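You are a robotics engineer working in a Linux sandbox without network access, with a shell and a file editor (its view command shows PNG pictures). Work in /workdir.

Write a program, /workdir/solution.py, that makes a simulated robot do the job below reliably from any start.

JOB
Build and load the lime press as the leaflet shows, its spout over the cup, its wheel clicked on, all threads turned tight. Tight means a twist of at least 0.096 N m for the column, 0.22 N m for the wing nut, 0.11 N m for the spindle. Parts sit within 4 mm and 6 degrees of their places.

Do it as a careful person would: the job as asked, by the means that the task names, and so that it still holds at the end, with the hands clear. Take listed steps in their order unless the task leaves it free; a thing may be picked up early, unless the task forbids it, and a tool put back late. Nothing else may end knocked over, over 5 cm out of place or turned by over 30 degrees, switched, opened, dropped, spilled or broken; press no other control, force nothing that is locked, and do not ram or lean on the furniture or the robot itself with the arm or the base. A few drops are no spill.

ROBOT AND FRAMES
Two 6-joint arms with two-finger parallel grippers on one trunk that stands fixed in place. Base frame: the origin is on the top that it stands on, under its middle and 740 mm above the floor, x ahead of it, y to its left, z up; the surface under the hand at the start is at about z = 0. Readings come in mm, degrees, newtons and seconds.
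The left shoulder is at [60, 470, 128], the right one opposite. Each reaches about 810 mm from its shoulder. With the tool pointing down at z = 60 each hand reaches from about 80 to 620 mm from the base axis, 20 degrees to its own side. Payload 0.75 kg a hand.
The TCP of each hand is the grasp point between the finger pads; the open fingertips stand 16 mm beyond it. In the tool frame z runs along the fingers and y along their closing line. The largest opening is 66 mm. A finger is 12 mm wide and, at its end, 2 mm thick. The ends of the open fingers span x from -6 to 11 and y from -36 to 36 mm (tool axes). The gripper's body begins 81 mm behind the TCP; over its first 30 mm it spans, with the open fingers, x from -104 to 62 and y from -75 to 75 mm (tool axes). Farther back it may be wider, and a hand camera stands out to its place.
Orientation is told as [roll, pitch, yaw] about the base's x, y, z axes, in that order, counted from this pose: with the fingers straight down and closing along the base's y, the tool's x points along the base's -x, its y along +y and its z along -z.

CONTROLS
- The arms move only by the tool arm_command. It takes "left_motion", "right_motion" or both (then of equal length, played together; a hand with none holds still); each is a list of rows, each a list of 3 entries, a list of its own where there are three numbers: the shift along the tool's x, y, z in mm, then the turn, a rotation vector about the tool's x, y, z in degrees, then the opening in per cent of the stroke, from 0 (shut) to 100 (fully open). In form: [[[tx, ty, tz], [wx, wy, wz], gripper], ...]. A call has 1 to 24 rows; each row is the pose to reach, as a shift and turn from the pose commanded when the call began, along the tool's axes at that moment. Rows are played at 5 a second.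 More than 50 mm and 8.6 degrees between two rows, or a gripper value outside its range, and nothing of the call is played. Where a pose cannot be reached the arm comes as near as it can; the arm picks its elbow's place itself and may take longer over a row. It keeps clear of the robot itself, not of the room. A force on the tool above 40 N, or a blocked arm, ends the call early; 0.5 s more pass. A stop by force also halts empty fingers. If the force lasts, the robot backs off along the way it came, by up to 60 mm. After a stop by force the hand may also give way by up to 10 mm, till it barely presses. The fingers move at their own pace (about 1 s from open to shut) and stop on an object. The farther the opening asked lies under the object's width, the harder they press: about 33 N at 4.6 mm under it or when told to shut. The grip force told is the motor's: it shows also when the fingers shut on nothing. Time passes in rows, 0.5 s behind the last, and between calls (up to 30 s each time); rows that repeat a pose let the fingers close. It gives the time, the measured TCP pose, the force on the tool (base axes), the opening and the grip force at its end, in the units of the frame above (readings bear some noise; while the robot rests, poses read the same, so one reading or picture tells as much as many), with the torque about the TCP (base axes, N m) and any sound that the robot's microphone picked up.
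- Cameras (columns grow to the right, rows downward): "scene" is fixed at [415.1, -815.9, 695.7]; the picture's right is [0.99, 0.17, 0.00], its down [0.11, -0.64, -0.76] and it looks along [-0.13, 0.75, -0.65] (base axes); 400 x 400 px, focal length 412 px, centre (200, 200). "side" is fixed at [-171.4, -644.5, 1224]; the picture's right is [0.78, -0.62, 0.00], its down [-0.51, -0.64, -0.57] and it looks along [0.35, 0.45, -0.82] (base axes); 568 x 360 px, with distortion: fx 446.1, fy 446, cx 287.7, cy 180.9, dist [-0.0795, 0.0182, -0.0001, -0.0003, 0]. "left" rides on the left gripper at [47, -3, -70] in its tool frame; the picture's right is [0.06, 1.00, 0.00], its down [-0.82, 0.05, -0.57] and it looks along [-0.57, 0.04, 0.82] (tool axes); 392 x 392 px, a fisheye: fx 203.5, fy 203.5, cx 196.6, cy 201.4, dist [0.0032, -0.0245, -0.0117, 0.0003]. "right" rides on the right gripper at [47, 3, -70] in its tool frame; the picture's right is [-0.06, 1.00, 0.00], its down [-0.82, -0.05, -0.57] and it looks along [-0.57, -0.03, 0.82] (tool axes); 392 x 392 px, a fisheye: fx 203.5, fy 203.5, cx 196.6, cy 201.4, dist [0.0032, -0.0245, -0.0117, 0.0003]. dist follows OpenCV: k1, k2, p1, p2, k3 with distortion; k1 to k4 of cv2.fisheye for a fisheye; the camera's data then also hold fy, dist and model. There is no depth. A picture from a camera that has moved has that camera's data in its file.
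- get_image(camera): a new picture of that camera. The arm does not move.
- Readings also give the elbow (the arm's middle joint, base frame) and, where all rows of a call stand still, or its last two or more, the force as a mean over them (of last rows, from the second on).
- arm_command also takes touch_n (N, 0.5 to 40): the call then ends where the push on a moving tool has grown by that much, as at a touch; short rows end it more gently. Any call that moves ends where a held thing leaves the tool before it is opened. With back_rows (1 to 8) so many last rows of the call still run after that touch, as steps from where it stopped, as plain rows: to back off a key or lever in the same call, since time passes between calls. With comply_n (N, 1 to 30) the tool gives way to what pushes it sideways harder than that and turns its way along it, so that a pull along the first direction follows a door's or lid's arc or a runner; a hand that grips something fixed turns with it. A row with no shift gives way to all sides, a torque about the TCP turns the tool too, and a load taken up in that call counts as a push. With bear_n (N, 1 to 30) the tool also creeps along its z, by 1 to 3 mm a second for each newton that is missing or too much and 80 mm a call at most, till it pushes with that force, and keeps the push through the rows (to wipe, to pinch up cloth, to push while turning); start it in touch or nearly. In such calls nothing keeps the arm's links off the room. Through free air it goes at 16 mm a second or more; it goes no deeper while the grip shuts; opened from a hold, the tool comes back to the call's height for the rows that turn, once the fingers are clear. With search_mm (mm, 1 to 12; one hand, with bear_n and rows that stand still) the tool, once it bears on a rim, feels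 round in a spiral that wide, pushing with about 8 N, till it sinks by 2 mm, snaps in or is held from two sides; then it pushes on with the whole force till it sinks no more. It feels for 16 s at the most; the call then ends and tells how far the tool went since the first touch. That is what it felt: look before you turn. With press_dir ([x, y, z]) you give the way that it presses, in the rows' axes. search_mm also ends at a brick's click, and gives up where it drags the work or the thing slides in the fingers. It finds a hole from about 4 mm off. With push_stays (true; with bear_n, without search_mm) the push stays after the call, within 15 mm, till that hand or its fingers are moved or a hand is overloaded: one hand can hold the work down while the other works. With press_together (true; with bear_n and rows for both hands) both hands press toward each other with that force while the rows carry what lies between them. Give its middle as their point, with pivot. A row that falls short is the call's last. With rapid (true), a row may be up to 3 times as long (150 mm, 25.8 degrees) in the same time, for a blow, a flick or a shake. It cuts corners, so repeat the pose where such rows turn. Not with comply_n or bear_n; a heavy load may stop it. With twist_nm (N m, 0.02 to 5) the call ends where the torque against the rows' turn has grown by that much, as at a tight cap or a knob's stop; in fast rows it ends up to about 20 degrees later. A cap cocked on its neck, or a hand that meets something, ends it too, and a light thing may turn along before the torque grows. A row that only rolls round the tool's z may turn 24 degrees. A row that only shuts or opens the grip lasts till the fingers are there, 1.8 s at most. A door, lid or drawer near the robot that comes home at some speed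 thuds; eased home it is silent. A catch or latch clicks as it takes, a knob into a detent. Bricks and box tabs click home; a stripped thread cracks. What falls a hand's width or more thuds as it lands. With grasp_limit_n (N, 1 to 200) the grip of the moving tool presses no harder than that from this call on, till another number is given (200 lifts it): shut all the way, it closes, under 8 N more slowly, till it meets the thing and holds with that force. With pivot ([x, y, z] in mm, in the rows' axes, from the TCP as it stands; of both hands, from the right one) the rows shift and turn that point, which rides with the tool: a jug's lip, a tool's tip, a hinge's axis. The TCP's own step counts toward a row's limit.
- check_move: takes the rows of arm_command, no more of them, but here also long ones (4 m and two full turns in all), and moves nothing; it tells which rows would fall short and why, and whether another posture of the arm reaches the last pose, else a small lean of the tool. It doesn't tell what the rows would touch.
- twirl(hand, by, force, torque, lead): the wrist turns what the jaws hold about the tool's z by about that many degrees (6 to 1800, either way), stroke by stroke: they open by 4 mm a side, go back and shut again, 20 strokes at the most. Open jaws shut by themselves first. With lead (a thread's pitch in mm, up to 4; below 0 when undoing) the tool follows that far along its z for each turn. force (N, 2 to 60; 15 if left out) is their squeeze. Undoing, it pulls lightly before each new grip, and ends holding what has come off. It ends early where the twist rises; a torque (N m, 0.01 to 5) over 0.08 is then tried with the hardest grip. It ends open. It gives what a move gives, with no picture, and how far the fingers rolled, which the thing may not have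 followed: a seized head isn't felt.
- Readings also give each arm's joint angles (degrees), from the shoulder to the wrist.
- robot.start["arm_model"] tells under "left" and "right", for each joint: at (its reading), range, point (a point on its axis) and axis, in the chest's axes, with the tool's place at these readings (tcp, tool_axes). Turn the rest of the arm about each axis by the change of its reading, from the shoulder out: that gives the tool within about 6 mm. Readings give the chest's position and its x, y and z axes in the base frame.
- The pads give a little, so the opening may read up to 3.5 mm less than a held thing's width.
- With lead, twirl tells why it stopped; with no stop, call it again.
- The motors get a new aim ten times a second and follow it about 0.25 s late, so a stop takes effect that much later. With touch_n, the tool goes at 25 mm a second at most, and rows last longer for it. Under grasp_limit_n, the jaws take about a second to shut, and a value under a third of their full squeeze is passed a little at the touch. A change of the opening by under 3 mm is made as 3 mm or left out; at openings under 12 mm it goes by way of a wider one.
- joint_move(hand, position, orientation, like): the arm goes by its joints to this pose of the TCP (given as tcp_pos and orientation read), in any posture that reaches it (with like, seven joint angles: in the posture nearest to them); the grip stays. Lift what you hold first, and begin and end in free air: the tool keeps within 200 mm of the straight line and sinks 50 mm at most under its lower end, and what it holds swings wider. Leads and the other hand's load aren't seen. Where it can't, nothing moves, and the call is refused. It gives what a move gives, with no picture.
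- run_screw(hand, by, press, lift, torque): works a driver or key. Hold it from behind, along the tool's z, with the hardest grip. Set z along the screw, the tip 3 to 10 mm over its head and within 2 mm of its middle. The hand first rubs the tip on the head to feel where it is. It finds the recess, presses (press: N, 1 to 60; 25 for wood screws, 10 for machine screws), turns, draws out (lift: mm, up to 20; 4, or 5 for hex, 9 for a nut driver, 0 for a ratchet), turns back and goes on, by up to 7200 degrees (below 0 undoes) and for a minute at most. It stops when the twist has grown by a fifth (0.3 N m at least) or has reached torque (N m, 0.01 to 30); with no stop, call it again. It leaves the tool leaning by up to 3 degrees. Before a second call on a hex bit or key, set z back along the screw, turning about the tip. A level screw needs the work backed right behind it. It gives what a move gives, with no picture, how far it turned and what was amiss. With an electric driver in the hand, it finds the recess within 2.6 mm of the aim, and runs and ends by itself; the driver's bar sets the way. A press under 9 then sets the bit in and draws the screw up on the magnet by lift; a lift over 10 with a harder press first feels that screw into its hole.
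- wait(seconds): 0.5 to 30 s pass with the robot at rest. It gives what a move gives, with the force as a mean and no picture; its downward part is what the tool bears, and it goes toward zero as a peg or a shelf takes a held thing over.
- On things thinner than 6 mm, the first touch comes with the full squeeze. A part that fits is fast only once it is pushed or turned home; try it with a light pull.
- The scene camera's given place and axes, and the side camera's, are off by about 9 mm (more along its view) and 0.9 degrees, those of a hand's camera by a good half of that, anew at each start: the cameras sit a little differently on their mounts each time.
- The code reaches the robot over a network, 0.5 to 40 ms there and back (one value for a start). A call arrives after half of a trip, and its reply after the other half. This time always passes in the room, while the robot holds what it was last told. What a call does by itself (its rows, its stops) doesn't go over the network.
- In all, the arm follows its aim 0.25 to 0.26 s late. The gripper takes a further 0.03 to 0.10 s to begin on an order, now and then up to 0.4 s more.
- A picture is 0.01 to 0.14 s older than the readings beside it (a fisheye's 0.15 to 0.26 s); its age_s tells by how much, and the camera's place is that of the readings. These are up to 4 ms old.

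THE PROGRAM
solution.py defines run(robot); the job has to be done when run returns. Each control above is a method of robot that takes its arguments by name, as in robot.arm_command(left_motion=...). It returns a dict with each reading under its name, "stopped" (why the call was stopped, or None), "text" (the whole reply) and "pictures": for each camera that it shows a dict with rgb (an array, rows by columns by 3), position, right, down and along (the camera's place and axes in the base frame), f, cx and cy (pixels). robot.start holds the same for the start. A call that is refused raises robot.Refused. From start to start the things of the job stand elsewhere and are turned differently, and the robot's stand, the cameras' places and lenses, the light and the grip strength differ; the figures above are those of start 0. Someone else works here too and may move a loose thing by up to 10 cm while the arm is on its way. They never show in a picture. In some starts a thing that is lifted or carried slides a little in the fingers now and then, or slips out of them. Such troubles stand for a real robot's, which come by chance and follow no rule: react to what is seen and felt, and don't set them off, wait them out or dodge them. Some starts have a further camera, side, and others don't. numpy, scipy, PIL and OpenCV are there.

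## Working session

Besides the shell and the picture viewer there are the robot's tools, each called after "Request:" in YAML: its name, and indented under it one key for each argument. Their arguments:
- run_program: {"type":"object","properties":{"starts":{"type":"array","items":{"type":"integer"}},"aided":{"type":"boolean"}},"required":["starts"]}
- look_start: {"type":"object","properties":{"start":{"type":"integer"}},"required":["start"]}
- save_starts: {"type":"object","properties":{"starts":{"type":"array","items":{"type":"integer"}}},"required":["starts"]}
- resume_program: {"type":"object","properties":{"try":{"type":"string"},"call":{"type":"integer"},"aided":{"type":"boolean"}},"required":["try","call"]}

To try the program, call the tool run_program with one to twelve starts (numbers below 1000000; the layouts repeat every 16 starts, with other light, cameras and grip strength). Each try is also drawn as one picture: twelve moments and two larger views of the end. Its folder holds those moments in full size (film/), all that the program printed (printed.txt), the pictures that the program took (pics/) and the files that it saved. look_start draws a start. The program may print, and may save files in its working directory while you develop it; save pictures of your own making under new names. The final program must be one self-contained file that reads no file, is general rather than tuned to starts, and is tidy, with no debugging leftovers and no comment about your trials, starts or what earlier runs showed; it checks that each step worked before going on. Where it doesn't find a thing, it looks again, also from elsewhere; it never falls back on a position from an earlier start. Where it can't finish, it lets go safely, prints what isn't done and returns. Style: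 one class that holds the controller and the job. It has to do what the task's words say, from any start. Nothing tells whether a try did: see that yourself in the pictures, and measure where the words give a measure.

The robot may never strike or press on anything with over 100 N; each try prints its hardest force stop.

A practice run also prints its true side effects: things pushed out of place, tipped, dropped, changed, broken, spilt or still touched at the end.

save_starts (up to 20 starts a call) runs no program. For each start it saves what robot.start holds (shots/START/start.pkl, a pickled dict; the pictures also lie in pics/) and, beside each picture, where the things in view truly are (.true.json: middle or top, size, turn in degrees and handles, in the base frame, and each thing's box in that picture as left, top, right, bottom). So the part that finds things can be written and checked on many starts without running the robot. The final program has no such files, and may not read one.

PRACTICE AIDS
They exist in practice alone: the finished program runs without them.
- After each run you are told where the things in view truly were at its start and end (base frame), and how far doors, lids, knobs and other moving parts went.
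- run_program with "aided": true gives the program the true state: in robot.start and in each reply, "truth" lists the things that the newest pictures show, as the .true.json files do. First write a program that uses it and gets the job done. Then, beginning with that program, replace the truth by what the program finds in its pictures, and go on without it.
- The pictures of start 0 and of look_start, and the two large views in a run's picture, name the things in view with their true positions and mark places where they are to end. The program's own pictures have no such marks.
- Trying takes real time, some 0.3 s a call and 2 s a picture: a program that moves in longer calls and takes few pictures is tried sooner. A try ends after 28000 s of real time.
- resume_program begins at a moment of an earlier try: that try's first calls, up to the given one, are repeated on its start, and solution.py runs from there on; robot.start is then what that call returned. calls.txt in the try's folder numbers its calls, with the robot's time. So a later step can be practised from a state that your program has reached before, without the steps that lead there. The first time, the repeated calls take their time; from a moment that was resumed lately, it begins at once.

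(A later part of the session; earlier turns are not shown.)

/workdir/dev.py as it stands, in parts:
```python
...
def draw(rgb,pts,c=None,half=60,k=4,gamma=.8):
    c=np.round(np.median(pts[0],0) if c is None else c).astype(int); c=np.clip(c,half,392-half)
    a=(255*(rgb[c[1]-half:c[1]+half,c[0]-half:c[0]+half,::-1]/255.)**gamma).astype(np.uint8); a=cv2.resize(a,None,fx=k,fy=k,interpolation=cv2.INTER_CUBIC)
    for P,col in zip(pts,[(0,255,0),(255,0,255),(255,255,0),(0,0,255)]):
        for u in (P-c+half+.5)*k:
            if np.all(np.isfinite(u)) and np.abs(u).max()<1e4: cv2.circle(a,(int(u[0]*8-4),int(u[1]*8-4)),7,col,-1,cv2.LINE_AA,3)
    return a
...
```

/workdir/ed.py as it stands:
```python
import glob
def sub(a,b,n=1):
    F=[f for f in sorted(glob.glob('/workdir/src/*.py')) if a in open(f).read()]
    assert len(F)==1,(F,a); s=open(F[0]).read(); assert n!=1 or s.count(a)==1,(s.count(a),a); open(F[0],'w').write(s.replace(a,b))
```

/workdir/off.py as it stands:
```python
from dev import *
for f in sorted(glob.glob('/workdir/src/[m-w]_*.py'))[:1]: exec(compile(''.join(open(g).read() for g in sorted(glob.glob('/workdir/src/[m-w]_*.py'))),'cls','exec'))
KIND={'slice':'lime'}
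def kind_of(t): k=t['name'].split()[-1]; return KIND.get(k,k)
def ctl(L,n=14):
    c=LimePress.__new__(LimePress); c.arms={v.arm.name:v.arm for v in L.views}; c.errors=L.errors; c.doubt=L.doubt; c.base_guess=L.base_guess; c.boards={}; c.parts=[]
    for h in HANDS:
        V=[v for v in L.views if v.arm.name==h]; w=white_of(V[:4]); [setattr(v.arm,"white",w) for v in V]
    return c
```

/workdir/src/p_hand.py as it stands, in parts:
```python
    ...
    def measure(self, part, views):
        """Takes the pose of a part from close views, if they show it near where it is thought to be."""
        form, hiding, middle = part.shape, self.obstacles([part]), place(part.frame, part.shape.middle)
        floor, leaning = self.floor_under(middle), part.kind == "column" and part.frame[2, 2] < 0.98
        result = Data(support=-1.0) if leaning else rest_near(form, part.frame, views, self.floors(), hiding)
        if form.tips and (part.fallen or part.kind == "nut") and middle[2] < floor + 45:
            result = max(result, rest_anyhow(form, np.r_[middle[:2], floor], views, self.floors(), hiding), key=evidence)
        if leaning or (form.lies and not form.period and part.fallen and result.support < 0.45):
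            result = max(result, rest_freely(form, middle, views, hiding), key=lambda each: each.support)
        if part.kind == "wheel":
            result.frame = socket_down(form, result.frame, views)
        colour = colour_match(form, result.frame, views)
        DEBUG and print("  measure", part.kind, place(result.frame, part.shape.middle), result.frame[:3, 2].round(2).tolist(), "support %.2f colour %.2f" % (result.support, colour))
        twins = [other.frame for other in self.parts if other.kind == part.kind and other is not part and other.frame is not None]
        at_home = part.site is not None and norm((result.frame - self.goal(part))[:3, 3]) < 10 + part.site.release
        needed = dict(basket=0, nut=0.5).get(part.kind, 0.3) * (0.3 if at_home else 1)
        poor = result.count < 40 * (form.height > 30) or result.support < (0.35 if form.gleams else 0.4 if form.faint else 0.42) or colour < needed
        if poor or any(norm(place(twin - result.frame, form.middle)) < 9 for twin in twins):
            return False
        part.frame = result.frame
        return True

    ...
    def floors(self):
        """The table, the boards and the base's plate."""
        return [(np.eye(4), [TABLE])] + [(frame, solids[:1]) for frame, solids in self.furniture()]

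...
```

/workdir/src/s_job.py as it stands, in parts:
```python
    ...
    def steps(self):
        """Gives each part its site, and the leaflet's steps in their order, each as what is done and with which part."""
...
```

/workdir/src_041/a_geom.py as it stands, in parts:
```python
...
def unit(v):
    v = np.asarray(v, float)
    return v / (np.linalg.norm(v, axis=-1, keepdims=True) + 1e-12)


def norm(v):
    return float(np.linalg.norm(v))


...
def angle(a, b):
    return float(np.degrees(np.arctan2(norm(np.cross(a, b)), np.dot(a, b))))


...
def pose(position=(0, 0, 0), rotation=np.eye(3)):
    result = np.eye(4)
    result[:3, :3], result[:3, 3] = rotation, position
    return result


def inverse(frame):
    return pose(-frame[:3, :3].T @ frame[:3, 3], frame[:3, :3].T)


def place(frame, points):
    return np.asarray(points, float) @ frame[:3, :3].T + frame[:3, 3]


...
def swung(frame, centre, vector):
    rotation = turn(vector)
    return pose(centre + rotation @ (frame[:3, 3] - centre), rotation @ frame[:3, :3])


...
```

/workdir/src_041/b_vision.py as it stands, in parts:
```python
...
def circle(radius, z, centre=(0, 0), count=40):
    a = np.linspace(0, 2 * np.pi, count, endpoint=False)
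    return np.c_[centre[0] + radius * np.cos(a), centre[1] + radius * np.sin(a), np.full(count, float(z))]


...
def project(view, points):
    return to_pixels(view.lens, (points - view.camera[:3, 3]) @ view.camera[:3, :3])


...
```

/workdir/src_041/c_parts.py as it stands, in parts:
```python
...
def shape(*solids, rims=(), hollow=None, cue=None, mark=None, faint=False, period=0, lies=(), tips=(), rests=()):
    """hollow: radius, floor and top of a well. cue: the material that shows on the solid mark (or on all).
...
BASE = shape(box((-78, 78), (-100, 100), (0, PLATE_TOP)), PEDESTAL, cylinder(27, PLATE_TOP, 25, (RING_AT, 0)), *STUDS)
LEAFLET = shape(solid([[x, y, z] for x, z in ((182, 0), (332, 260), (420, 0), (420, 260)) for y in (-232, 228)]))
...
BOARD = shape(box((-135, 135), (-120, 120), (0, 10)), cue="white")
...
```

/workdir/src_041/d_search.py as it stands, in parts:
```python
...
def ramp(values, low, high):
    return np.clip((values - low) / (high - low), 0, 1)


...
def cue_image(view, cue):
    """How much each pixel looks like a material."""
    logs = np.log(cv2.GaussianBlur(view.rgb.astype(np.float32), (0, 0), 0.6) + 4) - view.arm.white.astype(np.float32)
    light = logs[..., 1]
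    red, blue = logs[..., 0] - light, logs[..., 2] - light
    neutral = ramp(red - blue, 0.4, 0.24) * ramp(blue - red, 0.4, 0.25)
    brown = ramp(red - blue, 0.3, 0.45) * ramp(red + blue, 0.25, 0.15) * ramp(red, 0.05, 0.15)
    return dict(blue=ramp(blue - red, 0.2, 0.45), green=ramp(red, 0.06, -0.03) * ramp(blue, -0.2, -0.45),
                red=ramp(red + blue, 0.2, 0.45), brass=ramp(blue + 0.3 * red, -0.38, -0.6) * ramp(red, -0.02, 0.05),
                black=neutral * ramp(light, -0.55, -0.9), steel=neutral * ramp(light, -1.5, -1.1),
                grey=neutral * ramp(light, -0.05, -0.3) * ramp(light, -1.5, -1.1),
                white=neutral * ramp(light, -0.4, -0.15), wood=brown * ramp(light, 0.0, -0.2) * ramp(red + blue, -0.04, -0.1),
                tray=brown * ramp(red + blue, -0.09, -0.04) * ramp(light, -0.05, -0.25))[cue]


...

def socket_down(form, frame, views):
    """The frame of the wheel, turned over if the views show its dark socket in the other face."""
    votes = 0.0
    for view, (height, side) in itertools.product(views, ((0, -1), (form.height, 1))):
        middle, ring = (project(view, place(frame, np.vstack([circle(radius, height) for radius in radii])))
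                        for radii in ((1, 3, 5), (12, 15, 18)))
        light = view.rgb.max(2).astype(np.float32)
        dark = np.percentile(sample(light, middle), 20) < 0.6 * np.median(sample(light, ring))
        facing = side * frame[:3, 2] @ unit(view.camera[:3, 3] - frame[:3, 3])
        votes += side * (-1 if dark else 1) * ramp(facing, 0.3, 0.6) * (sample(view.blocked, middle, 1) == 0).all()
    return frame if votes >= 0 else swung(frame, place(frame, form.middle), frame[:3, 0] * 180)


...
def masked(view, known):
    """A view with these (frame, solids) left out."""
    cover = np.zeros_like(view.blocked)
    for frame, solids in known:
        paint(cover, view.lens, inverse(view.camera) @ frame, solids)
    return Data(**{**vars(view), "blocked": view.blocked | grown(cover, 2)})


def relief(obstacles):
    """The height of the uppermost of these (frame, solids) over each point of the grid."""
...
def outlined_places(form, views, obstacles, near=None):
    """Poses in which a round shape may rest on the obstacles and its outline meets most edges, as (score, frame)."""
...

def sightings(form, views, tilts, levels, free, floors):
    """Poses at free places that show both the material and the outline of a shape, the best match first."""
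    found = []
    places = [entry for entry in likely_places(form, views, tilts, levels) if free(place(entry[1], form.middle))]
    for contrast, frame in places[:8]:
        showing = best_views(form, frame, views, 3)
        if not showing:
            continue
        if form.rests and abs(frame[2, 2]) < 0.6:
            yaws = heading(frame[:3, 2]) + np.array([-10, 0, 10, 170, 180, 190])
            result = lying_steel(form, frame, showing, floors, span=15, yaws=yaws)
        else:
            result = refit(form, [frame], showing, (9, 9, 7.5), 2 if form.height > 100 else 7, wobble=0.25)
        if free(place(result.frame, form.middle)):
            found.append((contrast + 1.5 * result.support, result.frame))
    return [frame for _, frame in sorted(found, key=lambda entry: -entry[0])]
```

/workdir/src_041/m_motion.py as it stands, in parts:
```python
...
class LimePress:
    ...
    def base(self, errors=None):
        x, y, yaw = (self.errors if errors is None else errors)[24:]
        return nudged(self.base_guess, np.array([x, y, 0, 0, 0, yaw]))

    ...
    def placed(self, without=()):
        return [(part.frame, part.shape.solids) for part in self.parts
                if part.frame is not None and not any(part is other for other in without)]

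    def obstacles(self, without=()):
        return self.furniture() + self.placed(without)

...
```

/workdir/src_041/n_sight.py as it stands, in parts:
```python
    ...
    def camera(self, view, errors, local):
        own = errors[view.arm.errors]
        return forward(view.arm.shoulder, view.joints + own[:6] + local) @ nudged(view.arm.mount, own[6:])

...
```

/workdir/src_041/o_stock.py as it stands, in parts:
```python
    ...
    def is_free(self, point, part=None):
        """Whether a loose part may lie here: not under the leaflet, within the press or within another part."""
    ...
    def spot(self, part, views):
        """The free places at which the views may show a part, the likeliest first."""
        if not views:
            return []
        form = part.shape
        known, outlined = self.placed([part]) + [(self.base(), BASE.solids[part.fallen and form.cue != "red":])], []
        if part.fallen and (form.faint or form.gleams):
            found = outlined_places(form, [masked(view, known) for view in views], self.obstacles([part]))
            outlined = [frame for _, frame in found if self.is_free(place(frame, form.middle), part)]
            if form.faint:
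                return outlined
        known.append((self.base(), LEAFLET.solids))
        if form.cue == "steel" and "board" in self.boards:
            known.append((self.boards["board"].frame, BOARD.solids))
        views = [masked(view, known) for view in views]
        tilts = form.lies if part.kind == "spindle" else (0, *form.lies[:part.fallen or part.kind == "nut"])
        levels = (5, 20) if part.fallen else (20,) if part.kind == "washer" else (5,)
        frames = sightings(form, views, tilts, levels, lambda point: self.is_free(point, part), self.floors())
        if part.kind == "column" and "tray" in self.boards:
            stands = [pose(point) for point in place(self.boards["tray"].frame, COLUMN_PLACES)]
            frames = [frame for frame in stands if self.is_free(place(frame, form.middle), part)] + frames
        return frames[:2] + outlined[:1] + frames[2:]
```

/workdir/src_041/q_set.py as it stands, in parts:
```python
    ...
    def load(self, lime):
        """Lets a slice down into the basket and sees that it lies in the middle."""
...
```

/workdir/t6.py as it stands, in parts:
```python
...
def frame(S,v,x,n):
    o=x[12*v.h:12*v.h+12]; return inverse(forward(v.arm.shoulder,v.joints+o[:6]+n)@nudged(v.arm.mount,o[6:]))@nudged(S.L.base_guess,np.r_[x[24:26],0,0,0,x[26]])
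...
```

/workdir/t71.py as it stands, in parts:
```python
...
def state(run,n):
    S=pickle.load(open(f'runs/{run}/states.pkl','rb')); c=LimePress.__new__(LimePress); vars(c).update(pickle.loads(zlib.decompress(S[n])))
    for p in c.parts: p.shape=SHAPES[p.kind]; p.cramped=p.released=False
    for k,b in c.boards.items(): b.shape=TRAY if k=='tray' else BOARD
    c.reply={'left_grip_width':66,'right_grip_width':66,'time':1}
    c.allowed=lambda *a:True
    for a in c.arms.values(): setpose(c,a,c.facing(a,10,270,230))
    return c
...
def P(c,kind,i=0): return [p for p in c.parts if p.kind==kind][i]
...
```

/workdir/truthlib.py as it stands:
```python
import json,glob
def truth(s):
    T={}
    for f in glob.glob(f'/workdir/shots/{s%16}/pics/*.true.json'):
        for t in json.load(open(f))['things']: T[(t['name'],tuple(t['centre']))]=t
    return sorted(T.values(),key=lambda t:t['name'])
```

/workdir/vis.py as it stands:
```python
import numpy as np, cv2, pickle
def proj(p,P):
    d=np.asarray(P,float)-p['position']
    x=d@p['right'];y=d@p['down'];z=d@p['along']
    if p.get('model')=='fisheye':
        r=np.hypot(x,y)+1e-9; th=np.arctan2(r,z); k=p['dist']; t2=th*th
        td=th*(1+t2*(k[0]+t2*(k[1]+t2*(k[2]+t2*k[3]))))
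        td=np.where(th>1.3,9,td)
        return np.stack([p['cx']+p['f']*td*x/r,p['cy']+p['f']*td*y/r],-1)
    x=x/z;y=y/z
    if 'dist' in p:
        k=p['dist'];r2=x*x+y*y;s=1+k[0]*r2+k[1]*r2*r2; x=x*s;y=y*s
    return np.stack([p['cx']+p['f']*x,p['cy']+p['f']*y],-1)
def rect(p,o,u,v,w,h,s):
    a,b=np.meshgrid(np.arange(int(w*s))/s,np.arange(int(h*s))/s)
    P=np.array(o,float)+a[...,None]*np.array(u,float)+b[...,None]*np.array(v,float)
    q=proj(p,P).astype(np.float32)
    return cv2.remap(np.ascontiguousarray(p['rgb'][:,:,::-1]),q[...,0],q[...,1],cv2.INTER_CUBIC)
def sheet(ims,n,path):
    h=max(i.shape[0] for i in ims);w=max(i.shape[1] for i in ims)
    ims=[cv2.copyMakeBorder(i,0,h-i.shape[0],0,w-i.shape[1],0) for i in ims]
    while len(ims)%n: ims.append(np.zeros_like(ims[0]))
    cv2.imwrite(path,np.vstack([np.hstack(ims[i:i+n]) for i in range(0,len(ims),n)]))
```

```bash
cd /workdir; cat src/n_sight.py; sed -n 1,400p src/b_vision.py | head -150
```

```text
    # ------------------------------------------------------------ looking

    def look(self, arm):
        self.reply = self.robot.wait(seconds=0.5)
        rgb = self.robot.get_image(camera=arm.name)["pictures"][arm.name]["rgb"]
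        view = Data(arm=arm, lens=arm.lens, rgb=rgb, image=colour_image(rgb), joints=self.read_joints(arm),
                    width=self.width(arm), local=arm.local)
        return self.aligned(view)

    def camera(self, view, errors, local):
        own = errors[view.arm.errors]
        return forward(view.arm.shoulder, view.joints + own[:6] + local) @ nudged(view.arm.mount, own[6:])

    def aligned(self, view):
        """Brings a view's camera pose and the mask of its own gripper up to date."""
        view.camera = self.camera(view, self.errors, view.local)
        view.mount = nudged(view.arm.mount, self.errors[view.arm.errors][6:])
        view.blocked = grown(gripper_mask(view.lens, view.mount, view.width, view.rgb.shape[:2]), 3)
        return view

    def learn_mount(self, arm, views):
        """Finds how the camera sits on the gripper from the outlines of the fingers."""
        sights = [Data(lens=arm.lens, image=dark_image(view.rgb), blocked=0 * view.blocked,
                       edges=lambda eye, width=view.width: finger_edges(width)) for view in views]
        prior = np.diag(ARM_DOUBT[6:] ** -2)
        result = fit(sights, lambda x: [inverse(nudged(arm.mount, x))] * len(views), prior, (30, 20, 12, 6, 3, 2))
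        if result.support > 0.4:
            own = slice(arm.errors.start + 6, arm.errors.stop)
            self.errors[own] = result.x
            self.doubt[own, own] = np.linalg.inv(result.information) + np.diag([0.2, 0.2, 0.5, 0.1, 0.1, 0.1]) ** 2

    def learn_from_base(self, view, reaches=(6, 4, 2.5), hiding=()):
        """Refines the errors of the arm and the place of the base from the base's edges in a view.

        Tells whether the base has been found, or None if too little of it shows.
        """
        blocked = self.aligned(view).blocked.copy()
        for frame, solids in hiding:
            paint(blocked, view.lens, inverse(view.camera) @ frame, solids)
        information = np.eye(33) / POSTURE_DOUBT ** 2
        information[:27, :27] = np.linalg.inv(self.doubt)

        def frames_of(x):
            errors = self.errors + x[:27]
            return [inverse(self.camera(view, errors, x[27:])) @ self.base(errors)]

        sight = Data(lens=view.lens, image=red_image(view.rgb), blocked=grown(blocked, 3), edges=base_edges)
        result = fit([sight], frames_of, information, reaches)
        if result.count < 30 or result.support < 0.45:
            return False if result.count > 60 and result.support < 0.3 else None
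        self.errors = self.errors + result.x[:27]
        self.doubt = np.linalg.inv(result.information)[:27, :27]
        view.local = result.x[27:]
        self.aligned(view)
        self.follow_base()
        return True

    def follow_base(self):
        for part in self.parts:
            if part.seat is not None:
                part.frame = self.press() @ part.seat

    def survey(self, arm, shift=0):
        """Views of the arm's half of the table."""
        views = []
        for azimuth, radius, lean in ((48, 440, 8), (46, 290, 0), (14, 290, 0), (20, 440, 5)):
            with contextlib.suppress(Trouble):
                self.travel(arm, self.facing(arm, azimuth + shift, radius, 245, lean))
                views.append(self.look(arm))
        return views

    def look_round(self, shift):
        return [view for arm in self.arms.values() for view in self.survey(arm, shift)]

    def viewpoint(self, target, yaw, lean, distance):
        """The tool pose that shows a point at this distance from the camera, clear of the fingers."""
        axes = tool_axes(yaw, lean)
        return pose(target - axes @ ([47, 0, -70] + distance * unit([-0.3, 0, 1])), axes)

    def calibrate(self):
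        """Looks the table over, finds the base and learns from it how far the arms' readings are off."""
        left, right = self.arms.values()
        views = []
        for arm in (left, right):
            own = self.survey(arm)
            self.learn_mount(arm, own)
            arm.white = white_of([self.aligned(view) for view in own])
            views += own
        patch = find_patch(views, "red", PLATE_TOP, 4)
        if patch is None:
            patch = find_patch(views + self.look_round(15), "red", PLATE_TOP, 8)
        if patch is None:
            raise Trouble("the base is not to be seen")
        self.place_base(pose(patch[:3, 3], turn(Z * wrap(heading(patch[:3, 1]), 180))))
        for arm in (right, left):
            for roll, lean, distance in ((0, 12, 300), (55, 10, 280), (0, 30, 300)):
                views.append(self.view_base(arm, roll, lean, distance, 225))
            self.park(arm)
        for view in views[:8]:
            self.learn_from_base(view, (10, 6, 4, 2.5))
        return [self.aligned(view) for view in views]

    def find_base_again(self, arm):
        """Looks at the base from farther off and, where it has been moved, takes up its new place."""
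        views, self.drift = [], np.eye(4)
        self.doubt[24:, 24:] += np.diag([10, 10, 4]) ** 2
        for roll in (0, 40, -40):
            views.append(self.view_base(arm, roll, 15, 330, 280))
            if sum(bool(view.fitted) for view in views) > 1:
                return
        before = self.base_guess, self.errors.copy(), self.doubt.copy()
        self.place_base(search_base(self.base(), views))
        if sum(bool(self.learn_from_base(view, (10, 6, 4, 2.5), self.in_view())) for view in views) < 2:
            self.base_guess, self.errors, self.doubt = before
            self.follow_base()

    def place_base(self, guess):
        """Starts from a rough guess of the base's place."""
        self.base_guess, self.errors[24:], self.doubt[24:], self.doubt[:, 24:] = guess, 0, 0, 0
        self.doubt[24:, 24:] = np.diag([15, 15, 4]) ** 2
        self.follow_base()

    def view_base(self, arm, roll, lean, distance, lowest):
        middle = place(self.base(), [0, 0, PLATE_TOP])
        azimuth = heading(middle - arm.shoulder)
        goal = self.viewpoint(middle, azimuth - arm.side * roll, lean, distance)
        goal = moved(goal, Z * max(0.0, lowest - goal[2, 3]))
        while reach_to_spare(arm.shoulder, goal) < 5 and norm((goal[:3, 3] - arm.shoulder)[:2]) > 350:
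            goal = moved(goal, turn(Z * azimuth) @ X * -10)
        self.travel(arm, goal)
        view = self.look(arm)
        view.fitted = self.learn_from_base(view, (22, 14, 8, 5, 3, 2.5), self.in_view() if self.started else ())
        return view


# ---------------------------------------------------------------- solids and their outlines

def circle(radius, z, centre=(0, 0), count=40):
    a = np.linspace(0, 2 * np.pi, count, endpoint=False)
    return np.c_[centre[0] + radius * np.cos(a), centre[1] + radius * np.sin(a), np.full(count, float(z))]


def solid(*corners):
    corners = np.vstack(corners).astype(float)
    faces = np.unique(np.round(ConvexHull(corners).equations, 5), axis=0)
    return Data(corners=corners, centre=corners.mean(0), faces=faces, low=corners.min(0), high=corners.max(0),
                hollow=None)


def cylinder(radius, low, high, centre=(0, 0)):
    count = 40 if radius > 12 else 24
    radius *= 1 + 3.3 / count ** 2
    return solid(circle(radius, low, centre, count), circle(radius, high, centre, count))


def box(xs, ys, zs):
    return solid(list(itertools.product(xs, ys, zs)))


def hull(corners, eye):
    """Those corners that make the outline of a convex solid, in order."""
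    rays = unit(corners - eye)
    mean = unit(rays.mean(0))
    for _ in range(20):
        worst = np.argmin(rays @ mean)
        if rays[worst] @ mean > 0.05:
            break
        mean = unit(mean + 0.2 * rays[worst])
    local = rays @ turn_onto(Z, mean + 1e-6 * X)
    flat = local[:, :2] / np.maximum(local[:, 2:], 0.01)
    return corners[cv2.convexHull(flat.astype(np.float32), returnPoints=False).ravel()]


def line_edges(chain, inside, eye, closed=True, spacing=0.011):
    """Samples along a chain of points, each as (point, point further on, point on the inner side)."""
    chain = np.vstack([chain, chain[:1]]) if closed else np.asarray(chain, float)
    run = np.r_[0, np.cumsum(np.linalg.norm(np.diff(unit(chain - eye), axis=0), axis=1) + 1e-9)]
    count = max(3, int(run[-1] / spacing))
    at = (np.arange(count) + 0.5) * run[-1] / count
    piece = np.searchsorted(run, at) - 1
    along = chain[piece + 1] - chain[piece]
    points = chain[piece] + along * ((at - run[piece]) / (run[piece + 1] - run[piece]))[:, None]
    return np.stack([points, points + 0.3 * unit(along), points + 0.3 * unit(inside - points)], 1)


def hidden(points, eye, body):
    """Whether the solid lies between the eye and each point."""
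    start = body.faces[:, :3] @ eye + body.faces[:, 3] + 0.15
    slope = (points - eye) @ body.faces[:, :3].T
    cross = -start / np.where(np.abs(slope) < 1e-9, 1e-9, slope)
    enter = np.where(slope < 0, cross, 0).max(1)
    leave = np.where(slope >= 0, cross, 1).min(1)
    return enter < leave


def gleam(form, eye, up, spacing=0.011):
    """The edges of the bands in which a round steel shape mirrors what is above it, and so looks grey."""
    pieces = []
    for body in form.solids:
        normal, ray = unit(body.corners * [1, 1, 0]), unit(body.corners - eye)
        facing = (ray * normal).sum(1, keepdims=True)
        lit = body.corners[(facing[:, 0] < 0.1) & ((ray - 2 * facing * normal) @ up > -0.1)]
        lit = lit if len(lit) > 3 else body.corners
        edges = line_edges(hull(lit, eye), lit.mean(0), eye, spacing=spacing)
        for other in form.solids:
            if other is not body:
                edges = edges[~hidden(edges[:, 0], eye, other)]
        pieces.append(edges)
    return np.vstack(pieces)


def outline(form, eye, spacing=0.011):
    """The visible edges of a shape: the outlines of its solids, the rims that face the eye and the floor of its hollow."""
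    pieces = []
    for body in form.solids:
        edges = line_edges(hull(body.corners, eye), body.centre, eye, spacing=spacing)
        for other in form.solids:
            if other is not body:
                edges = edges[~hidden(edges[:, 0], eye, other)]
        pieces.append(edges)
    for rim in form.rims:
        side = 1 if rim[0, 2] > 1 else -1
        if side * (eye[2] - rim[0, 2]) > 0.15 * norm(eye - rim.mean(0)):
            edges = line_edges(rim, rim.mean(0), eye, spacing=spacing)
            for body in form.solids:
                edges = edges[~hidden(edges[:, 0] + Z * 0.1 * side, eye, body)]
            on_outline = np.linalg.norm(edges[:, None, 0] - np.vstack(pieces)[:, 0], axis=2).min(1, initial=99.0)
            pieces.append(edges[on_outline > 0.55 * spacing * norm(eye - rim.mean(0))])
    if form.hollow and eye[2] > form.hollow[2] + 10:
        radius, floor, top = form.hollow
        edges = line_edges(circle(radius, floor), Z * floor, eye, spacing=spacing)
        at_top = edges[:, 0] + (eye - edges[:, 0]) * (top - floor) / (eye[2] - floor)
        pieces.append(edges[np.hypot(*at_top[:, :2].T) < radius - 1.5])
    return np.vstack(pieces)


# ---------------------------------------------------------------- pictures

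def to_pixels(lens, points):
    """Pixels of points given in the axes of a fisheye camera."""
    off_axis = np.hypot(points[..., 0], points[..., 1]) + 1e-9
    theta = np.minimum(np.arctan2(off_axis, points[..., 2]), 1.35)
    k, t = lens.dist, theta * theta
    scale = lens.f * theta * (1 + t * (k[0] + t * (k[1] + t * (k[2] + t * k[3])))) / off_axis
    return points[..., :2] * scale[..., None] + lens.centre


def project(view, points):
    return to_pixels(view.lens, (points - view.camera[:3, 3]) @ view.camera[:3, :3])


def sample(image, pixels, outside=0):
    flat = np.ascontiguousarray(pixels.reshape(-1, 2), np.float32)
    padded = np.zeros((-(-len(flat) // 1024) * 1024 or 1024, 2), np.float32)
    padded[:len(flat)] = flat
    values = cv2.remap(image, padded.reshape(-1, 1024, 2), None, cv2.INTER_LINEAR, borderValue=outside)
    return values.reshape(-1, *image.shape[2:])[:len(flat)].reshape(*pixels.shape[:-1], *image.shape[2:])


def paint(mask, lens, seen_at, solids):
    """Marks where solids appear, given their frame in the camera's axes."""
    for body in solids:
        corners = place(seen_at, body.corners)
        if corners[:, 2].max() > 5:
            rim = line_edges(hull(corners, np.zeros(3)), corners.mean(0), np.zeros(3), spacing=0.03)[:, 0]
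            cv2.fillPoly(mask, [np.round(to_pixels(lens, rim) * 8).astype(np.int32)], 1, shift=3)
    return mask


def grown(mask, pixels):
    return cv2.dilate(mask, cv2.getStructuringElement(cv2.MORPH_ELLIPSE, (2 * pixels + 1,) * 2))


def edge_hits(lens, image, blocked, edges, reach):
    """Looks across each edge sample for the picture's edge: place, outward normal and weight.

    In an image of one channel only a fall from the inside outward counts.
    """
    pixels = to_pixels(lens, edges)
    at, along = pixels[:, 0], unit(pixels[:, 1] - pixels[:, 0])
    normal = along[:, ::-1] * [1, -1]
    normal *= np.where(((pixels[:, 2] - at) * normal).sum(1) > 0, -1, 1)[:, None]
    steps = np.arange(-np.ceil(2 * reach) - 2, np.ceil(2 * reach) + 2.1) / 2
```

```bash
cd /workdir; cat > /tmp/e.py <<'EOF'
import sys; sys.path.insert(0,'/workdir')
from ed import sub
sub('gleams=cue == "steel" and bool(lies))','gleams=cue == "steel" and height > 30)')
sub('rims=[circle(4.85, 3)], cue="steel"),','rims=[circle(4.85, 3), circle(4.85, 0)], cue="steel", lies=(90,)),')
sub('if part.fallen and (form.faint or form.gleams):','if part.fallen and (form.faint or form.cue == "steel"):')
sub("""unit(axes[best] + tipped * 2 / form.height).reshape(-1, 3))]""","""unit(axes[best] + tipped * 2 / length).reshape(-1, 3))]""")
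sub("""axes[best] * form.height / 24])""","""axes[best] * length / 24])""")
sub("""    chance, heights = np.random.default_rng(0), relief(obstacles)
""","""    chance, heights, length = np.random.default_rng(0), relief(obstacles), max(form.height, 20)
""")
EOF
python3 /tmp/e.py
cat > t88.py <<'EOF'
from t71 import *
L=load('041_start104'); c=state('041_start104',659); c.steps()
for a in c.arms.values(): pass
T=np.array([420,180,21.])
print([(i,v.tag,v.camera[:3,3].round()) for i,v in enumerate(L.views) if 128<i<160])
w=P(c,'washer',0); print([p.frame[:3,3] for p in c.parts if p.kind=='washer'])
w=min([p for p in c.parts if p.kind=='washer'],key=lambda p:norm(p.frame[:3,3]-[289,-154,23]))
w.fallen=True; w.frame=None; c.started=True
for idx in eval(sys.argv[1]):
    V=[L.views[i] for i in idx]; t=time.time()
    known=c.placed([w]) + [(c.base(), BASE.solids[1])] if 0 else c.placed([w]) + [(c.base(), BASE.solids[1:2])]
    found=outlined_places(w.shape,[masked(v,c.placed([w])+[(c.base(),BASE.solids[1:])]) for v in V],c.obstacles([w]))
    print(idx,'%.0fs'%(time.time()-t))
    for s,f in found[:6]: print('   %.2f'%s,place(f,w.shape.middle),f[:3,2],c.is_free(place(f,w.shape.middle),w))
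EOF
python3 t88.py "[]"; grep -n "BASE.solids\[part.fallen" src/*.py
```

```text
[(129, 'view_base', array([252., 159., 335.])), (130, 'view_base', array([364., 190., 336.])), (131, 'look_at', array([392., 157., 285.])), (132, 'look_at', array([305.,  88., 280.])), (133, 'look_at', array([304.,  87., 286.])), (134, 'look_at', array([392., 157., 286.])), (135, 'look_at', array([347., 219., 222.])), (136, 'look_at', array([254.,  28., 226.])), (137, 'look_at', array([234., 143., 116.])), (138, 'look_at', array([230.,  95.,  93.])), (139, 'look_at', array([293., 175., 123.])), (140, 'look_at', array([178., 156.,  88.])), (141, 'look_at', array([203., 150., 252.])), (142, 'look_at', array([ 72., 238., 126.])), (143, 'look_at', array([163., 365., 130.])), (144, 'look_at', array([243., 442., 130.])), (145, 'look_at', array([168., 407., 123.])), (146, 'look_at', array([174., 305., 100.])), (147, 'look_at', array([177., 424., 120.])), (148, 'look_at', array([260., 476., 119.])), (149, 'look_at', array([210., 536., 224.])), (150, 'look_at', array([131., 344., 221.])), (151, 'look_at', array([ 94., 582., 131.])), (152, 'look_at', array([268., 555.,  99.])), (153, 'survey', array([313., 177., 305.])), (154, 'survey', array([222., 288., 312.])), (155, 'survey', array([297., 404., 313.])), (156, 'survey', array([425., 333., 308.])), (157, 'survey', array([ 318., -186.,  310.])), (158, 'survey', array([ 227., -296.,  318.])), (159, 'survey', array([ 293., -410.,  316.]))]
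[array([ 289.09, -154.25,   20.88]), array([ 348.93, -158.04,   20.02])]
src/o_stock.py:33:        known, outlined = self.placed([part]) + [(self.base(), BASE.solids[part.fallen and form.cue != "red":])], []
```

```bash
cd /workdir; python3 t88.py "[(135,136),(131,132),range(153,161)]" | tail -n +3; python3 - <<'EOF'
from dev import *
L=load('041_start104'); print([(i,v.tag[:4]) for i,v in enumerate(L.views) if v.tag=='survey'])
EOF
```

```text
(135, 136) 4s
   0.17 [ 317.68 -118.42   14.8 ] [-0.07 -0.64  0.77] True
   0.17 [150.8  192.44   7.24] [-0.8   0.37  0.47] True
   0.15 [ 292.76 -114.83   14.22] [ 0.16  0.68 -0.72] True
   0.14 [147.42 234.19   9.46] [-0.98 -0.18  0.09] True
   0.14 [ 97.84 153.45  12.67] [-0.4   0.91  0.06] True
   0.14 [267.19 -90.94  13.53] [-0.82 -0.57  0.07] True
(131, 132) 4s
   0.18 [ 292.1  -115.06   16.94] [ 0.11  0.71 -0.7 ] True
   0.16 [267.41 248.67  18.12] [-0.57  0.72  0.39] True
   0.15 [256.41 209.36  17.48] [-0.97  0.22  0.06] True
   0.15 [342.71 117.29  31.43] [-0.04 -1.    0.05] True
   0.15 [282.23 287.88  20.97] [-0.97  0.24  0.07] True
   0.15 [159.32 250.87  10.92] [0.13 0.99 0.06] True
range(153, 161) 17s
   0.21 [350.96 -84.81  23.42] [0.11 0.84 0.53] True
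   0.20 [313.42 -86.41  24.09] [-0.   -0.76 -0.65] True
   0.19 [306.06 125.01  23.49] [ 0.15  0.83 -0.54] True
   0.19 [336.39 124.29  24.77] [ 0.14  0.83 -0.54] True
   0.18 [385.67 -86.83  22.56] [ 0.01 -0.75 -0.66] True
   0.17 [137.93 143.46   7.71] [ 0.81 -0.19 -0.56] True
[(0, 'surv'), (1, 'surv'), (2, 'surv'), (3, 'surv'), (4, 'surv'), (5, 'surv'), (6, 'surv'), (7, 'surv'), (153, 'surv'), (154, 'surv'), (155, 'surv'), (156, 'surv'), (157, 'surv'), (158, 'surv'), (159, 'surv'), (160, 'surv'), (167, 'surv'), (168, 'surv'), (169, 'surv'), (170, 'surv'), (171, 'surv'), (172, 'surv'), (173, 'surv'), (174, 'surv'), (175, 'surv'), (176, 'surv'), (177, 'surv'), (178, 'surv'), (179, 'surv'), (180, 'surv'), (181, 'surv'), (182, 'surv'), (183, 'surv'), (184, 'surv'), (185, 'surv'), (186, 'surv'), (187, 'surv'), (188, 'surv'), (189, 'surv'), (190, 'surv'), (197, 'surv'), (198, 'surv'), (199, 'surv'), (200, 'surv'), (201, 'surv'), (202, 'surv'), (203, 'surv'), (204, 'surv'), (226, 'surv'), (227, 'surv'), (228, 'surv'), (229, 'surv'), (230, 'surv'), (231, 'surv'), (232, 'surv'), (233, 'surv'), (244, 'surv'), (245, 'surv'), (246, 'surv'), (247, 'surv'), (248, 'surv'), (249, 'surv'), (250, 'surv'), (251, 'surv'), (252, 'surv'), (253, 'surv'), (254, 'surv'), (255, 'surv'), (256, 'surv'), (257, 'surv'), (258, 'surv'), (259, 'surv'), (260, 'surv'), (261, 'surv'), (262, 'surv'), (263, 'surv'), (264, 'surv'), (265, 'surv'), (266, 'surv'), (267, 'surv')]
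```

```bash
cd /workdir; cat > t89.py <<'EOF'
from dev import *
L=load('041_start104'); T=np.array([420,180,21.]); ims=[]
for i in (131,132,135,136,153,154,155,156,167,168,169,170,206,208):
    v=L.views[i]; u=project(v,T[None])[0]; d=norm(v.camera[:3,3]-T)
    if 5<u[0]<387 and 5<u[1]<387:
        print(i,v.tag,round(d),v.blocked[int(u[1]),int(u[0])],end=' | '); ims.append(draw(v.rgb,[np.array([[-99,-99.]])],u,40,3))
ims=ims[:12]; ims+=[0*ims[0]]*(12-len(ims))
cv2.imwrite('v/s.png',np.vstack([np.hstack(ims[:6]),np.hstack(ims[6:])]))
EOF
python3 t89.py
```

```text
131 look_at 266 0 | 132 look_at 298 0 | 135 look_at 217 0 | 136 look_at 304 0 | 153 survey 303 0 | 154 survey 368 0 | 155 survey 388 1 | 156 survey 325 0 | 167 survey 421 0 | 168 survey 432 0 | 169 survey 368 0 | 170 survey 313 0 | 206 look_at 271 0 | 208 look_at 326 0 | 
```

View /workdir/v/s.png

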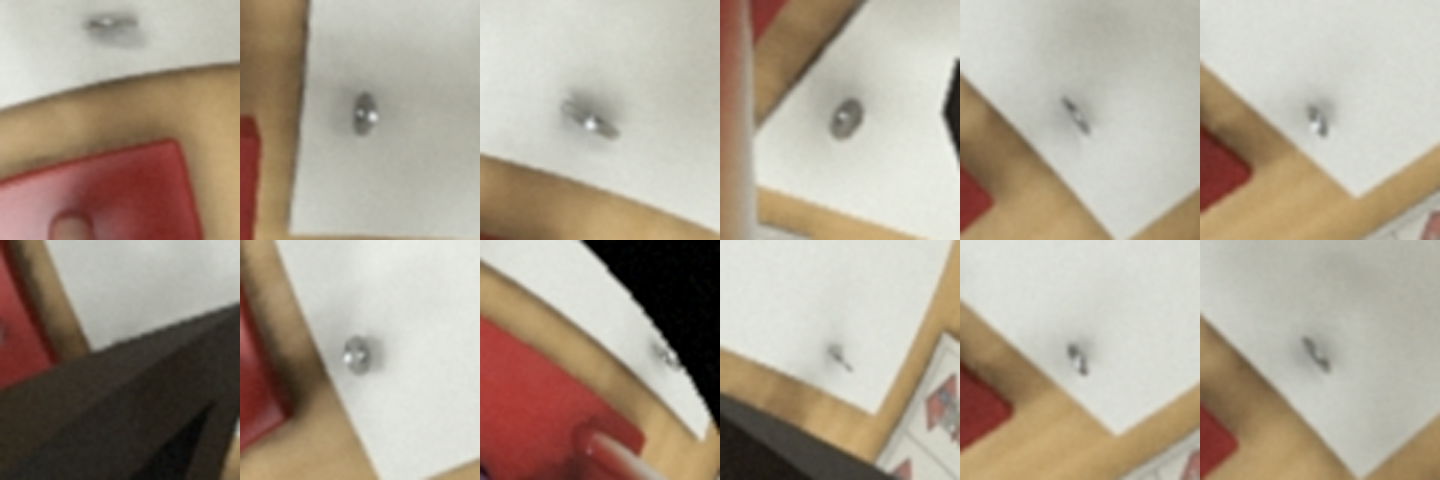

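```bash
cd /workdir; cat > /tmp/e.py <<'EOF'
import sys; sys.path.insert(0,'/workdir')
from ed import sub
sub('if part.fallen and (form.faint or form.cue == "steel"):','if part.fallen and (form.faint or form.gleams):')
sub("""unit(axes[best] + tipped * 2 / length).reshape(-1, 3))]""","""unit(axes[best] + tipped * 2 / form.height).reshape(-1, 3))]""")
sub("""axes[best] * length / 24])""","""axes[best] * form.height / 24])""")
sub("""    chance, heights, length = np.random.default_rng(0), relief(obstacles), max(form.height, 20)
""","""    chance, heights = np.random.default_rng(0), relief(obstacles)
""")
sub('cue="steel", lies=(90,)),\n    "nut"','cue="steel", lies=(90,), tips=(70,)),\n    "nut"')
sub("(form.lies and not form.period and part.fallen and result.support < 0.45)","(form.lies and form.height > 21 and part.fallen and result.support < 0.45)")
sub("""            result.frame = socket_down(form, result.frame, views)
""","""            result.frame = socket_down(form, result.frame, views)
        if part.kind == "washer" and result.frame[:3, 2] @ (unit(views[0].arm.shoulder - middle) + Z) < 0:
            result.frame = turned_over(form, result.frame)
""")
sub("""    return frame if votes >= 0 else swung(frame, place(frame, form.middle), frame[:3, 0] * 180)
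""","""    return frame if votes >= 0 else turned_over(form, frame)
""")
sub("""def socket_down(form, frame, views):""","""def turned_over(form, frame):
    return swung(frame, place(frame, form.middle), frame[:3, 0] * 180)


def socket_down(form, frame, views):""")
sub("""    brown = ramp(red - blue, 0.3, 0.45)""","""    if cue == "speck":
        return neutral * ramp(cv2.morphologyEx(light, cv2.MORPH_CLOSE, np.ones((21, 21), np.uint8)) - light, 0.1, 0.25)
    brown = ramp(red - blue, 0.3, 0.45)""")
sub('''    """How much each pixel looks like a material."""''','''    """How much each pixel looks like a material; a speck is grey and darker than what is round it."""''')
sub("""        known.append((self.base(), LEAFLET.solids))
        if form.cue == "steel" and "board" in self.boards:
            known.append((self.boards["board"].frame, BOARD.solids))
        views = [masked(view, known) for view in views]
""","""        views = [masked(view, known + [(self.base(), LEAFLET.solids)]) for view in views]
        if form.cue == "steel" and "board" in self.boards:
            board = self.boards["board"].frame
            if part.fallen and part.kind == "washer":
                outlined = sightings(Data(**{**vars(form), "cue": "speck"}), views, (0, 90), (10,), self.floors(),
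                                     lambda point: (np.abs(place(inverse(board), point)[:2]) < (132, 117)).all() and self.is_free(point, part))
            views = [masked(view, [(board, BOARD.solids)]) for view in views]
""")
sub("levels, lambda point: self.is_free(point, part), self.floors())","levels, self.floors(), lambda point: self.is_free(point, part))")
sub("def sightings(form, views, tilts, levels, free, floors):","def sightings(form, views, tilts, levels, floors, free):")
EOF
python3 /tmp/e.py; grep -n "sightings(" src/*.py
cat > t88.py <<'EOF'
from t71 import *
import builtins
L=load('041_start104'); c=state('041_start104',659); c.steps()
T=np.array([420,180,21.])
w=min([p for p in c.parts if p.kind=='washer'],key=lambda p:norm(p.frame[:3,3]-[289,-154,23]))
w.fallen=True; w.frame=None; c.started=True; w.misses=[]
for idx in eval(sys.argv[1]):
    V=[L.views[i] for i in idx]; t=time.time(); w.frame=None
    found=c.spot(w,V)
    print(idx,'%.0fs'%(time.time()-t))
    for f in found[:5]: print('   ',place(f,w.shape.middle),f[:3,2])
    for f in found[:4]:
        if norm(place(f,w.shape.middle)-T)<20:
            w.frame=f; print('  measure',c.measure(w,[L.views[135],L.views[136]]),place(w.frame,w.shape.middle),w.frame[:3,2])
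EOF
python3 t88.py "[(135,136),(131,132),range(153,161),range(167,175),range(175,183),range(183,191)]"
```

```text
src/d_search.py:490:def sightings(form, views, tilts, levels, floors, free):
src/o_stock.py:43:                outlined = sightings(Data(**{**vars(form), "cue": "speck"}), views, (0, 90), (10,), self.floors(),
src/o_stock.py:48:        frames = sightings(form, views, tilts, levels, self.floors(), lambda point: self.is_free(point, part))
(135, 136) 1s
    [345.03  30.96   8.61] [-0.96  0.29  0.02]
    [346.03  42.21  18.89] [0.96 0.27 0.03]
    [423.22 277.32  22.39] [-0.27  0.95  0.16]
    [345.15  45.    23.58] [-0.96  0.28  0.01]
    [335.2   83.    38.96] [-0.5   0.87  0.01]
(131, 132) 1s
    [278.81 -54.    35.69] [ 1.    0.02 -0.06]
    [279.07 -16.15   8.55] [ 0.71  0.7  -0.02]
    [244.71 250.47  20.39] [0.03 0.99 0.11]
    [286.05  42.16  23.51] [-0.7   0.71  0.01]
    [280.91 -11.79  23.6 ] [ 0.71  0.71 -0.03]
range(153, 161) 2s
    [277.15 -22.65   8.82] [ 1.   -0.05  0.01]
    [277.87 -28.59  23.61] [ 1.    0.01 -0.08]
    [415.66 179.12  21.22] [ 0.08  1.   -0.03]
    [ 187.67 -582.12   29.77] [ 0.  1. -0.]
    [ 559.07 -586.78   17.35] [-0.01  1.    0.  ]
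  measure washer [415.48 179.69  22.29] [0.08, 1.0, 0.01] support 0.58 colour 1.00
  measure True [415.48 179.69  22.29] [0.08 1.   0.01]
range(167, 175) 2s
    [ -43.55 -329.02   29.59] [ 1.  0. -0.]
    [ -43.93 -228.03   31.03] [ 1. -0. -0.]
    [415.35 179.92  22.25] [ 0.06  1.   -0.  ]
    [ -45.54 -210.     28.08] [ 1.  0. -0.]
    [ -48.46 -205.09   23.54] [1. 0. 0.]
  measure washer [416.43 180.01  22.43] [0.06, 1.0, 0.04] support 0.56 colour 1.00
  measure True [416.43 180.01  22.43] [0.06 1.   0.04]
range(175, 183) 2s
    [ 174.37 -509.     35.54] [-0.97  0.24  0.03]
    [ 169.63 -507.11   13.22] [-0.96  0.27  0.03]
    [416.87 170.2    4.2 ] [-0.   -0.04  1.  ]
  measure washer [416.44 179.93  22.65] [0.02, 1.0, 0.03] support 0.55 colour 1.00
  measure True [416.44 179.93  22.65] [0.02 1.   0.03]
range(183, 191) 2s
    [ -41.91 -239.83   23.51] [ 0.96  0.27 -0.01]
    [ 212.65 -587.15   31.08] [ 0.88  0.48 -0.  ]
    [417.6  179.81  19.73] [ 0.06  1.   -0.01]
    [ -41.85 -243.9    30.41] [ 0.86  0.51 -0.01]
    [ -43.44 -226.66   28.94] [ 0.   -0.01  1.  ]
  measure washer [415.55 179.77  22.31] [0.07, 1.0, 0.03] support 0.54 colour 1.00
  measure True [415.55 179.77  22.31] [0.07 1.   0.03]
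```

```bash
cd /workdir; cat > /tmp/e.py <<'EOF'
import sys; sys.path.insert(0,'/workdir')
from ed import sub
sub("""(0, *form.lies[:part.fallen or part.kind == "nut"])""","""(0, *form.lies[:part.kind == "nut" or (part.fallen and part.kind != "washer")])""")
EOF
python3 /tmp/e.py; python3 t88.py "[(135,136),(131,132),range(153,161),range(167,175),range(175,183),range(183,191)]"
cat > t90.py <<'EOF'
from t71 import *
L=load('041_start104'); c=state('041_start104',659); c.steps()
w=min([p for p in c.parts if p.kind=='washer'],key=lambda p:norm(p.frame[:3,3]-[289,-154,23]))
w.fallen=True; w.frame=None; c.started=True; w.misses=[]
txt=open('runs/041_start104/printed.txt').read().split('the washer has slipped out of the fingers.')[1]
G=[(np.array([float(x) for x in m[0].split()]),m[1],m[2]) for m in re.findall(r'measure washer \[([^\]]*)\] \[[^\]]*\] support (\S+) colour (\S+)',txt)]
pairs=[(i,i+1) for i in range(131,len(L.views)-1) if L.views[i].tag=='look_at' and L.views[i+1].tag=='look_at']
for g,s,col in G:
    def off(p): return sum(angle(unit(L.views[i].camera[:3,:3].T@(g-L.views[i].camera[:3,3])),unit(L.views[i].mount[:3,:3].T@unit(np.array([-0.3,0,1])))) for i in p)
    p=min(pairs,key=off)
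    if off(p)>25: continue
    w.frame=pose(g-w.shape.middle); print(p,g,s,col,end=' -> '); r=c.measure(w,[L.views[i] for i in p]); r and print('   ACCEPTED')
EOF
python3 t90.py
```

```text
(135, 136) 1s
    [333.58  76.57  27.44] [ 0. -0.  1.]
    [330.03  65.79  14.18] [0.   0.01 1.  ]
    [423.22 277.32  22.39] [-0.27  0.95  0.16]
(131, 132) 1s
    [281.73 -16.98  -0.98] [-0.  0.  1.]
    [283.51 -75.99   8.33] [ 0.01 -0.    1.  ]
    [244.71 250.47  20.39] [0.03 0.99 0.11]
    [290.76 -58.65  28.94] [ 0.01 -0.    1.  ]
    [285.56 -11.29  20.03] [-0. -0.  1.]
range(153, 161) 1s
    [286.77  -5.32  -1.05] [ 0. -0.  1.]
    [ 518.98 -584.65   23.1 ] [-0.   -0.01  1.  ]
    [415.66 179.12  21.22] [ 0.08  1.   -0.03]
    [289.66 -26.52  14.21] [0.01 0.02 1.  ]
  measure washer [415.48 179.69  22.29] [0.08, 1.0, 0.01] support 0.58 colour 1.00
  measure True [415.48 179.69  22.29] [0.08 1.   0.01]
range(167, 175) 1s
    [415.35 179.92  22.25] [ 0.06  1.   -0.  ]
  measure washer [416.43 180.01  22.43] [0.06, 1.0, 0.04] support 0.56 colour 1.00
  measure True [416.43 180.01  22.43] [0.06 1.   0.04]
range(175, 183) 1s
    [416.87 170.2    4.2 ] [-0.   -0.04  1.  ]
  measure washer [416.44 179.93  22.65] [0.02, 1.0, 0.03] support 0.55 colour 1.00
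  measure True [416.44 179.93  22.65] [0.02 1.   0.03]
range(183, 191) 1s
    [ -43.44 -226.66   28.94] [ 0.   -0.01  1.  ]
    [ -47.06 -234.1    18.59] [ 0.   -0.01  1.  ]
    [417.6  179.81  19.73] [ 0.06  1.   -0.01]
  measure washer [415.55 179.77  22.31] [0.07, 1.0, 0.03] support 0.54 colour 1.00
  measure True [415.55 179.77  22.31] [0.07 1.   0.03]
(131, 132) [367.7  97.2 162.1] 0.57 0.13 ->   measure washer [368.15  91.61 164.38] [-0.0, 0.0, 1.0] support 0.63 colour 0.22
   ACCEPTED
(132, 133) [381.6  96.9 163.8] 0.33 0.13 ->   measure washer [385.95  98.4  157.73] [0.01, 0.0, 1.0] support 0.92 colour 0.22
(210, 211) [292.7 161.7  -4.1] 0.74 0.81 ->   measure washer [288.37 161.06   9.59] [-0.17, 0.21, 0.96] support 0.15 colour 1.00
(141, 142) [282.5 133.4   2.2] 0.07 0.00 ->   measure washer [290.13 120.28   9.87] [-0.26, 0.96, -0.08] support 0.35 colour 0.00
(145, 146) [234.1 378.7  10. ] 0.18 0.98 ->   measure washer [239.73 393.72  17.9 ] [-0.04, 1.0, -0.08] support 0.37 colour 0.06
(145, 146) [234.2 379.1  10.1] 0.19 0.99 ->   measure washer [237.92 393.75  17.94] [-0.05, 1.0, -0.09] support 0.35 colour 0.05
(145, 146) [237.7 382.7   5. ] 0.61 0.93 ->   measure washer [234.87 379.5    7.46] [0.26, -0.13, 0.96] support 0.47 colour 0.99
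   ACCEPTED
(149, 150) [250.6 400.9  10.2] 0.13 0.03 ->   measure washer [261.44 388.08   6.32] [-0.0, 1.0, 0.0] support 0.39 colour 0.73
(145, 146) [233.1 376.7   6.8] 0.33 0.96 ->   measure washer [237.07 380.77   5.  ] [0.19, -0.22, 0.96] support 0.60 colour 0.98
   ACCEPTED
(145, 146) [234.6 377.6   9.2] 0.23 1.00 ->   measure washer [239.64 393.76  18.08] [-0.04, 1.0, -0.08] support 0.37 colour 0.05
(151, 152) [ 73.  583.3  -0.9] 0.10 0.00 ->   measure washer [ 85.37 575.38   8.64] [0.05, -1.0, -0.04] support 0.37 colour 0.00
(236, 237) [285.6  -9.5   3.3] 0.85 0.00 ->   measure washer [284.47   1.87  10.45] [0.0, -0.0, 1.0] support 0.83 colour 0.00
(238, 239) [ 507.3 -595.4   27.1] 0.19 0.49 ->   measure washer [ 513.81 -592.91   11.  ] [-0.02, 1.0, -0.05] support 0.23 colour 0.37
(207, 208) [284.6 -35.   11.3] 0.91 0.00 ->   measure washer [277.42 -41.26  35.03] [-1.0, -0.0, 0.05] support 0.58 colour 0.00
(270, 271) [ -53.8 -223.7   22.6] 0.09 0.32 ->   measure washer [ -53.75 -222.73    8.25] [1.0, -0.0, 0.02] support 0.13 colour 0.18
(269, 270) [ -56.5 -243.2   24.7] 0.11 0.48 ->   measure washer [ -64.61 -253.28   11.32] [0.99, 0.03, 0.16] support 0.48 colour 0.01
(205, 206) [284.  107.4   6. ] 0.78 0.00 ->   measure washer [285.62 112.89   3.64] [0.0, 0.0, 1.0] support 0.76 colour 0.00
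(217, 218) [236.5 161.1   9.1] 0.21 1.00 ->   measure washer [256.61 148.91  19.38] [-0.02, 1.0, -0.09] support 0.57 colour 0.11
(217, 218) [236.6 161.3  10.7] 0.15 1.00 ->   measure washer [251.63 148.43  16.42] [-0.01, 1.0, -0.09] support 0.60 colour 0.14
(236, 237) [284.2 -12.9  11.2] 0.60 0.00 ->   measure washer [281.65  -4.42  25.56] [0.26, 0.08, 0.96] support 0.36 colour 0.00
(217, 218) [245.9 158.5   5.3] 0.55 0.87 ->   measure washer [253.47 149.26  21.92] [-0.02, 1.0, -0.09] support 0.55 colour 0.12
(217, 218) [242.6 160.5  -1.7] 0.64 0.75 ->   measure washer [260.85 148.39  14.86] [-0.02, 1.0, -0.09] support 0.64 colour 0.14
(218, 219) [248.4 162.4   6.5] 0.58 1.00 ->   measure washer [235.25 158.89   4.66] [0.0, -0.0, 1.0] support 0.74 colour 0.99
   ACCEPTED
(210, 211) [259.1 158.2   2.2] 0.40 0.98 ->   measure washer [237.04 167.27   2.58] [0.0, 0.0, 1.0] support 0.86 colour 0.56
   ACCEPTED
(224, 225) [ 96.8 377.2  37.7] 0.13 0.36 ->   measure washer [112.84 378.38   6.67] [-0.7, 0.71, -0.02] support 0.47 colour 0.04
(222, 223) [147.2 432.7   8.6] 0.19 0.57 ->   measure washer [154.3  436.55   4.25] [-1.0, -0.02, 0.0] support 0.36 colour 0.50
(224, 225) [ 93.3 377.    8.3] 0.17 0.63 ->   measure washer [112.63 378.42   9.29] [-0.7, 0.72, -0.01] support 0.46 colour 0.05
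(234, 235) [ 546.7 -600.3   18.3] 0.11 0.55 ->   measure washer [ 534.6  -592.73   11.44] [-0.03, 0.99, -0.1] support 0.26 colour 0.20
(240, 241) [283.2 -22.   12.6] 0.35 0.00 ->   measure washer [277.12 -34.12  31.88] [-1.0, -0.01, 0.05] support 0.86 colour 0.00
(238, 239) [ 506.5 -595.9   25.7] 0.16 0.50 ->   measure washer [ 513.61 -592.15   10.5 ] [-0.02, 0.99, -0.11] support 0.21 colour 0.30
(207, 208) [284.8 -32.6  12.1] 0.78 0.06 ->   measure washer [277.42 -40.27  35.1 ] [-1.0, -0.0, 0.05] support 0.57 colour 0.00
(242, 243) [281.5  77.6  -4.1] 0.50 0.64 ->   measure washer [275.26  76.27  19.02] [0.35, -0.0, 0.93] support 0.78 colour 0.00
(242, 243) [284.7  64.6   3.9] 0.85 0.00 ->   measure washer [281.59  52.06   4.26] [0.18, 0.14, 0.97] support 0.78 colour 0.00
(269, 270) [ -57.3 -240.4   29.4] 0.10 0.46 ->   measure washer [ -62.28 -252.94    5.44] [0.99, 0.04, 0.14] support 0.49 colour 0.00
(270, 271) [ -57.7 -233.7   28.1] 0.08 0.30 ->   measure washer [ -67.11 -245.78   13.84] [1.0, 0.04, 0.02] support 0.22 colour 0.48
```

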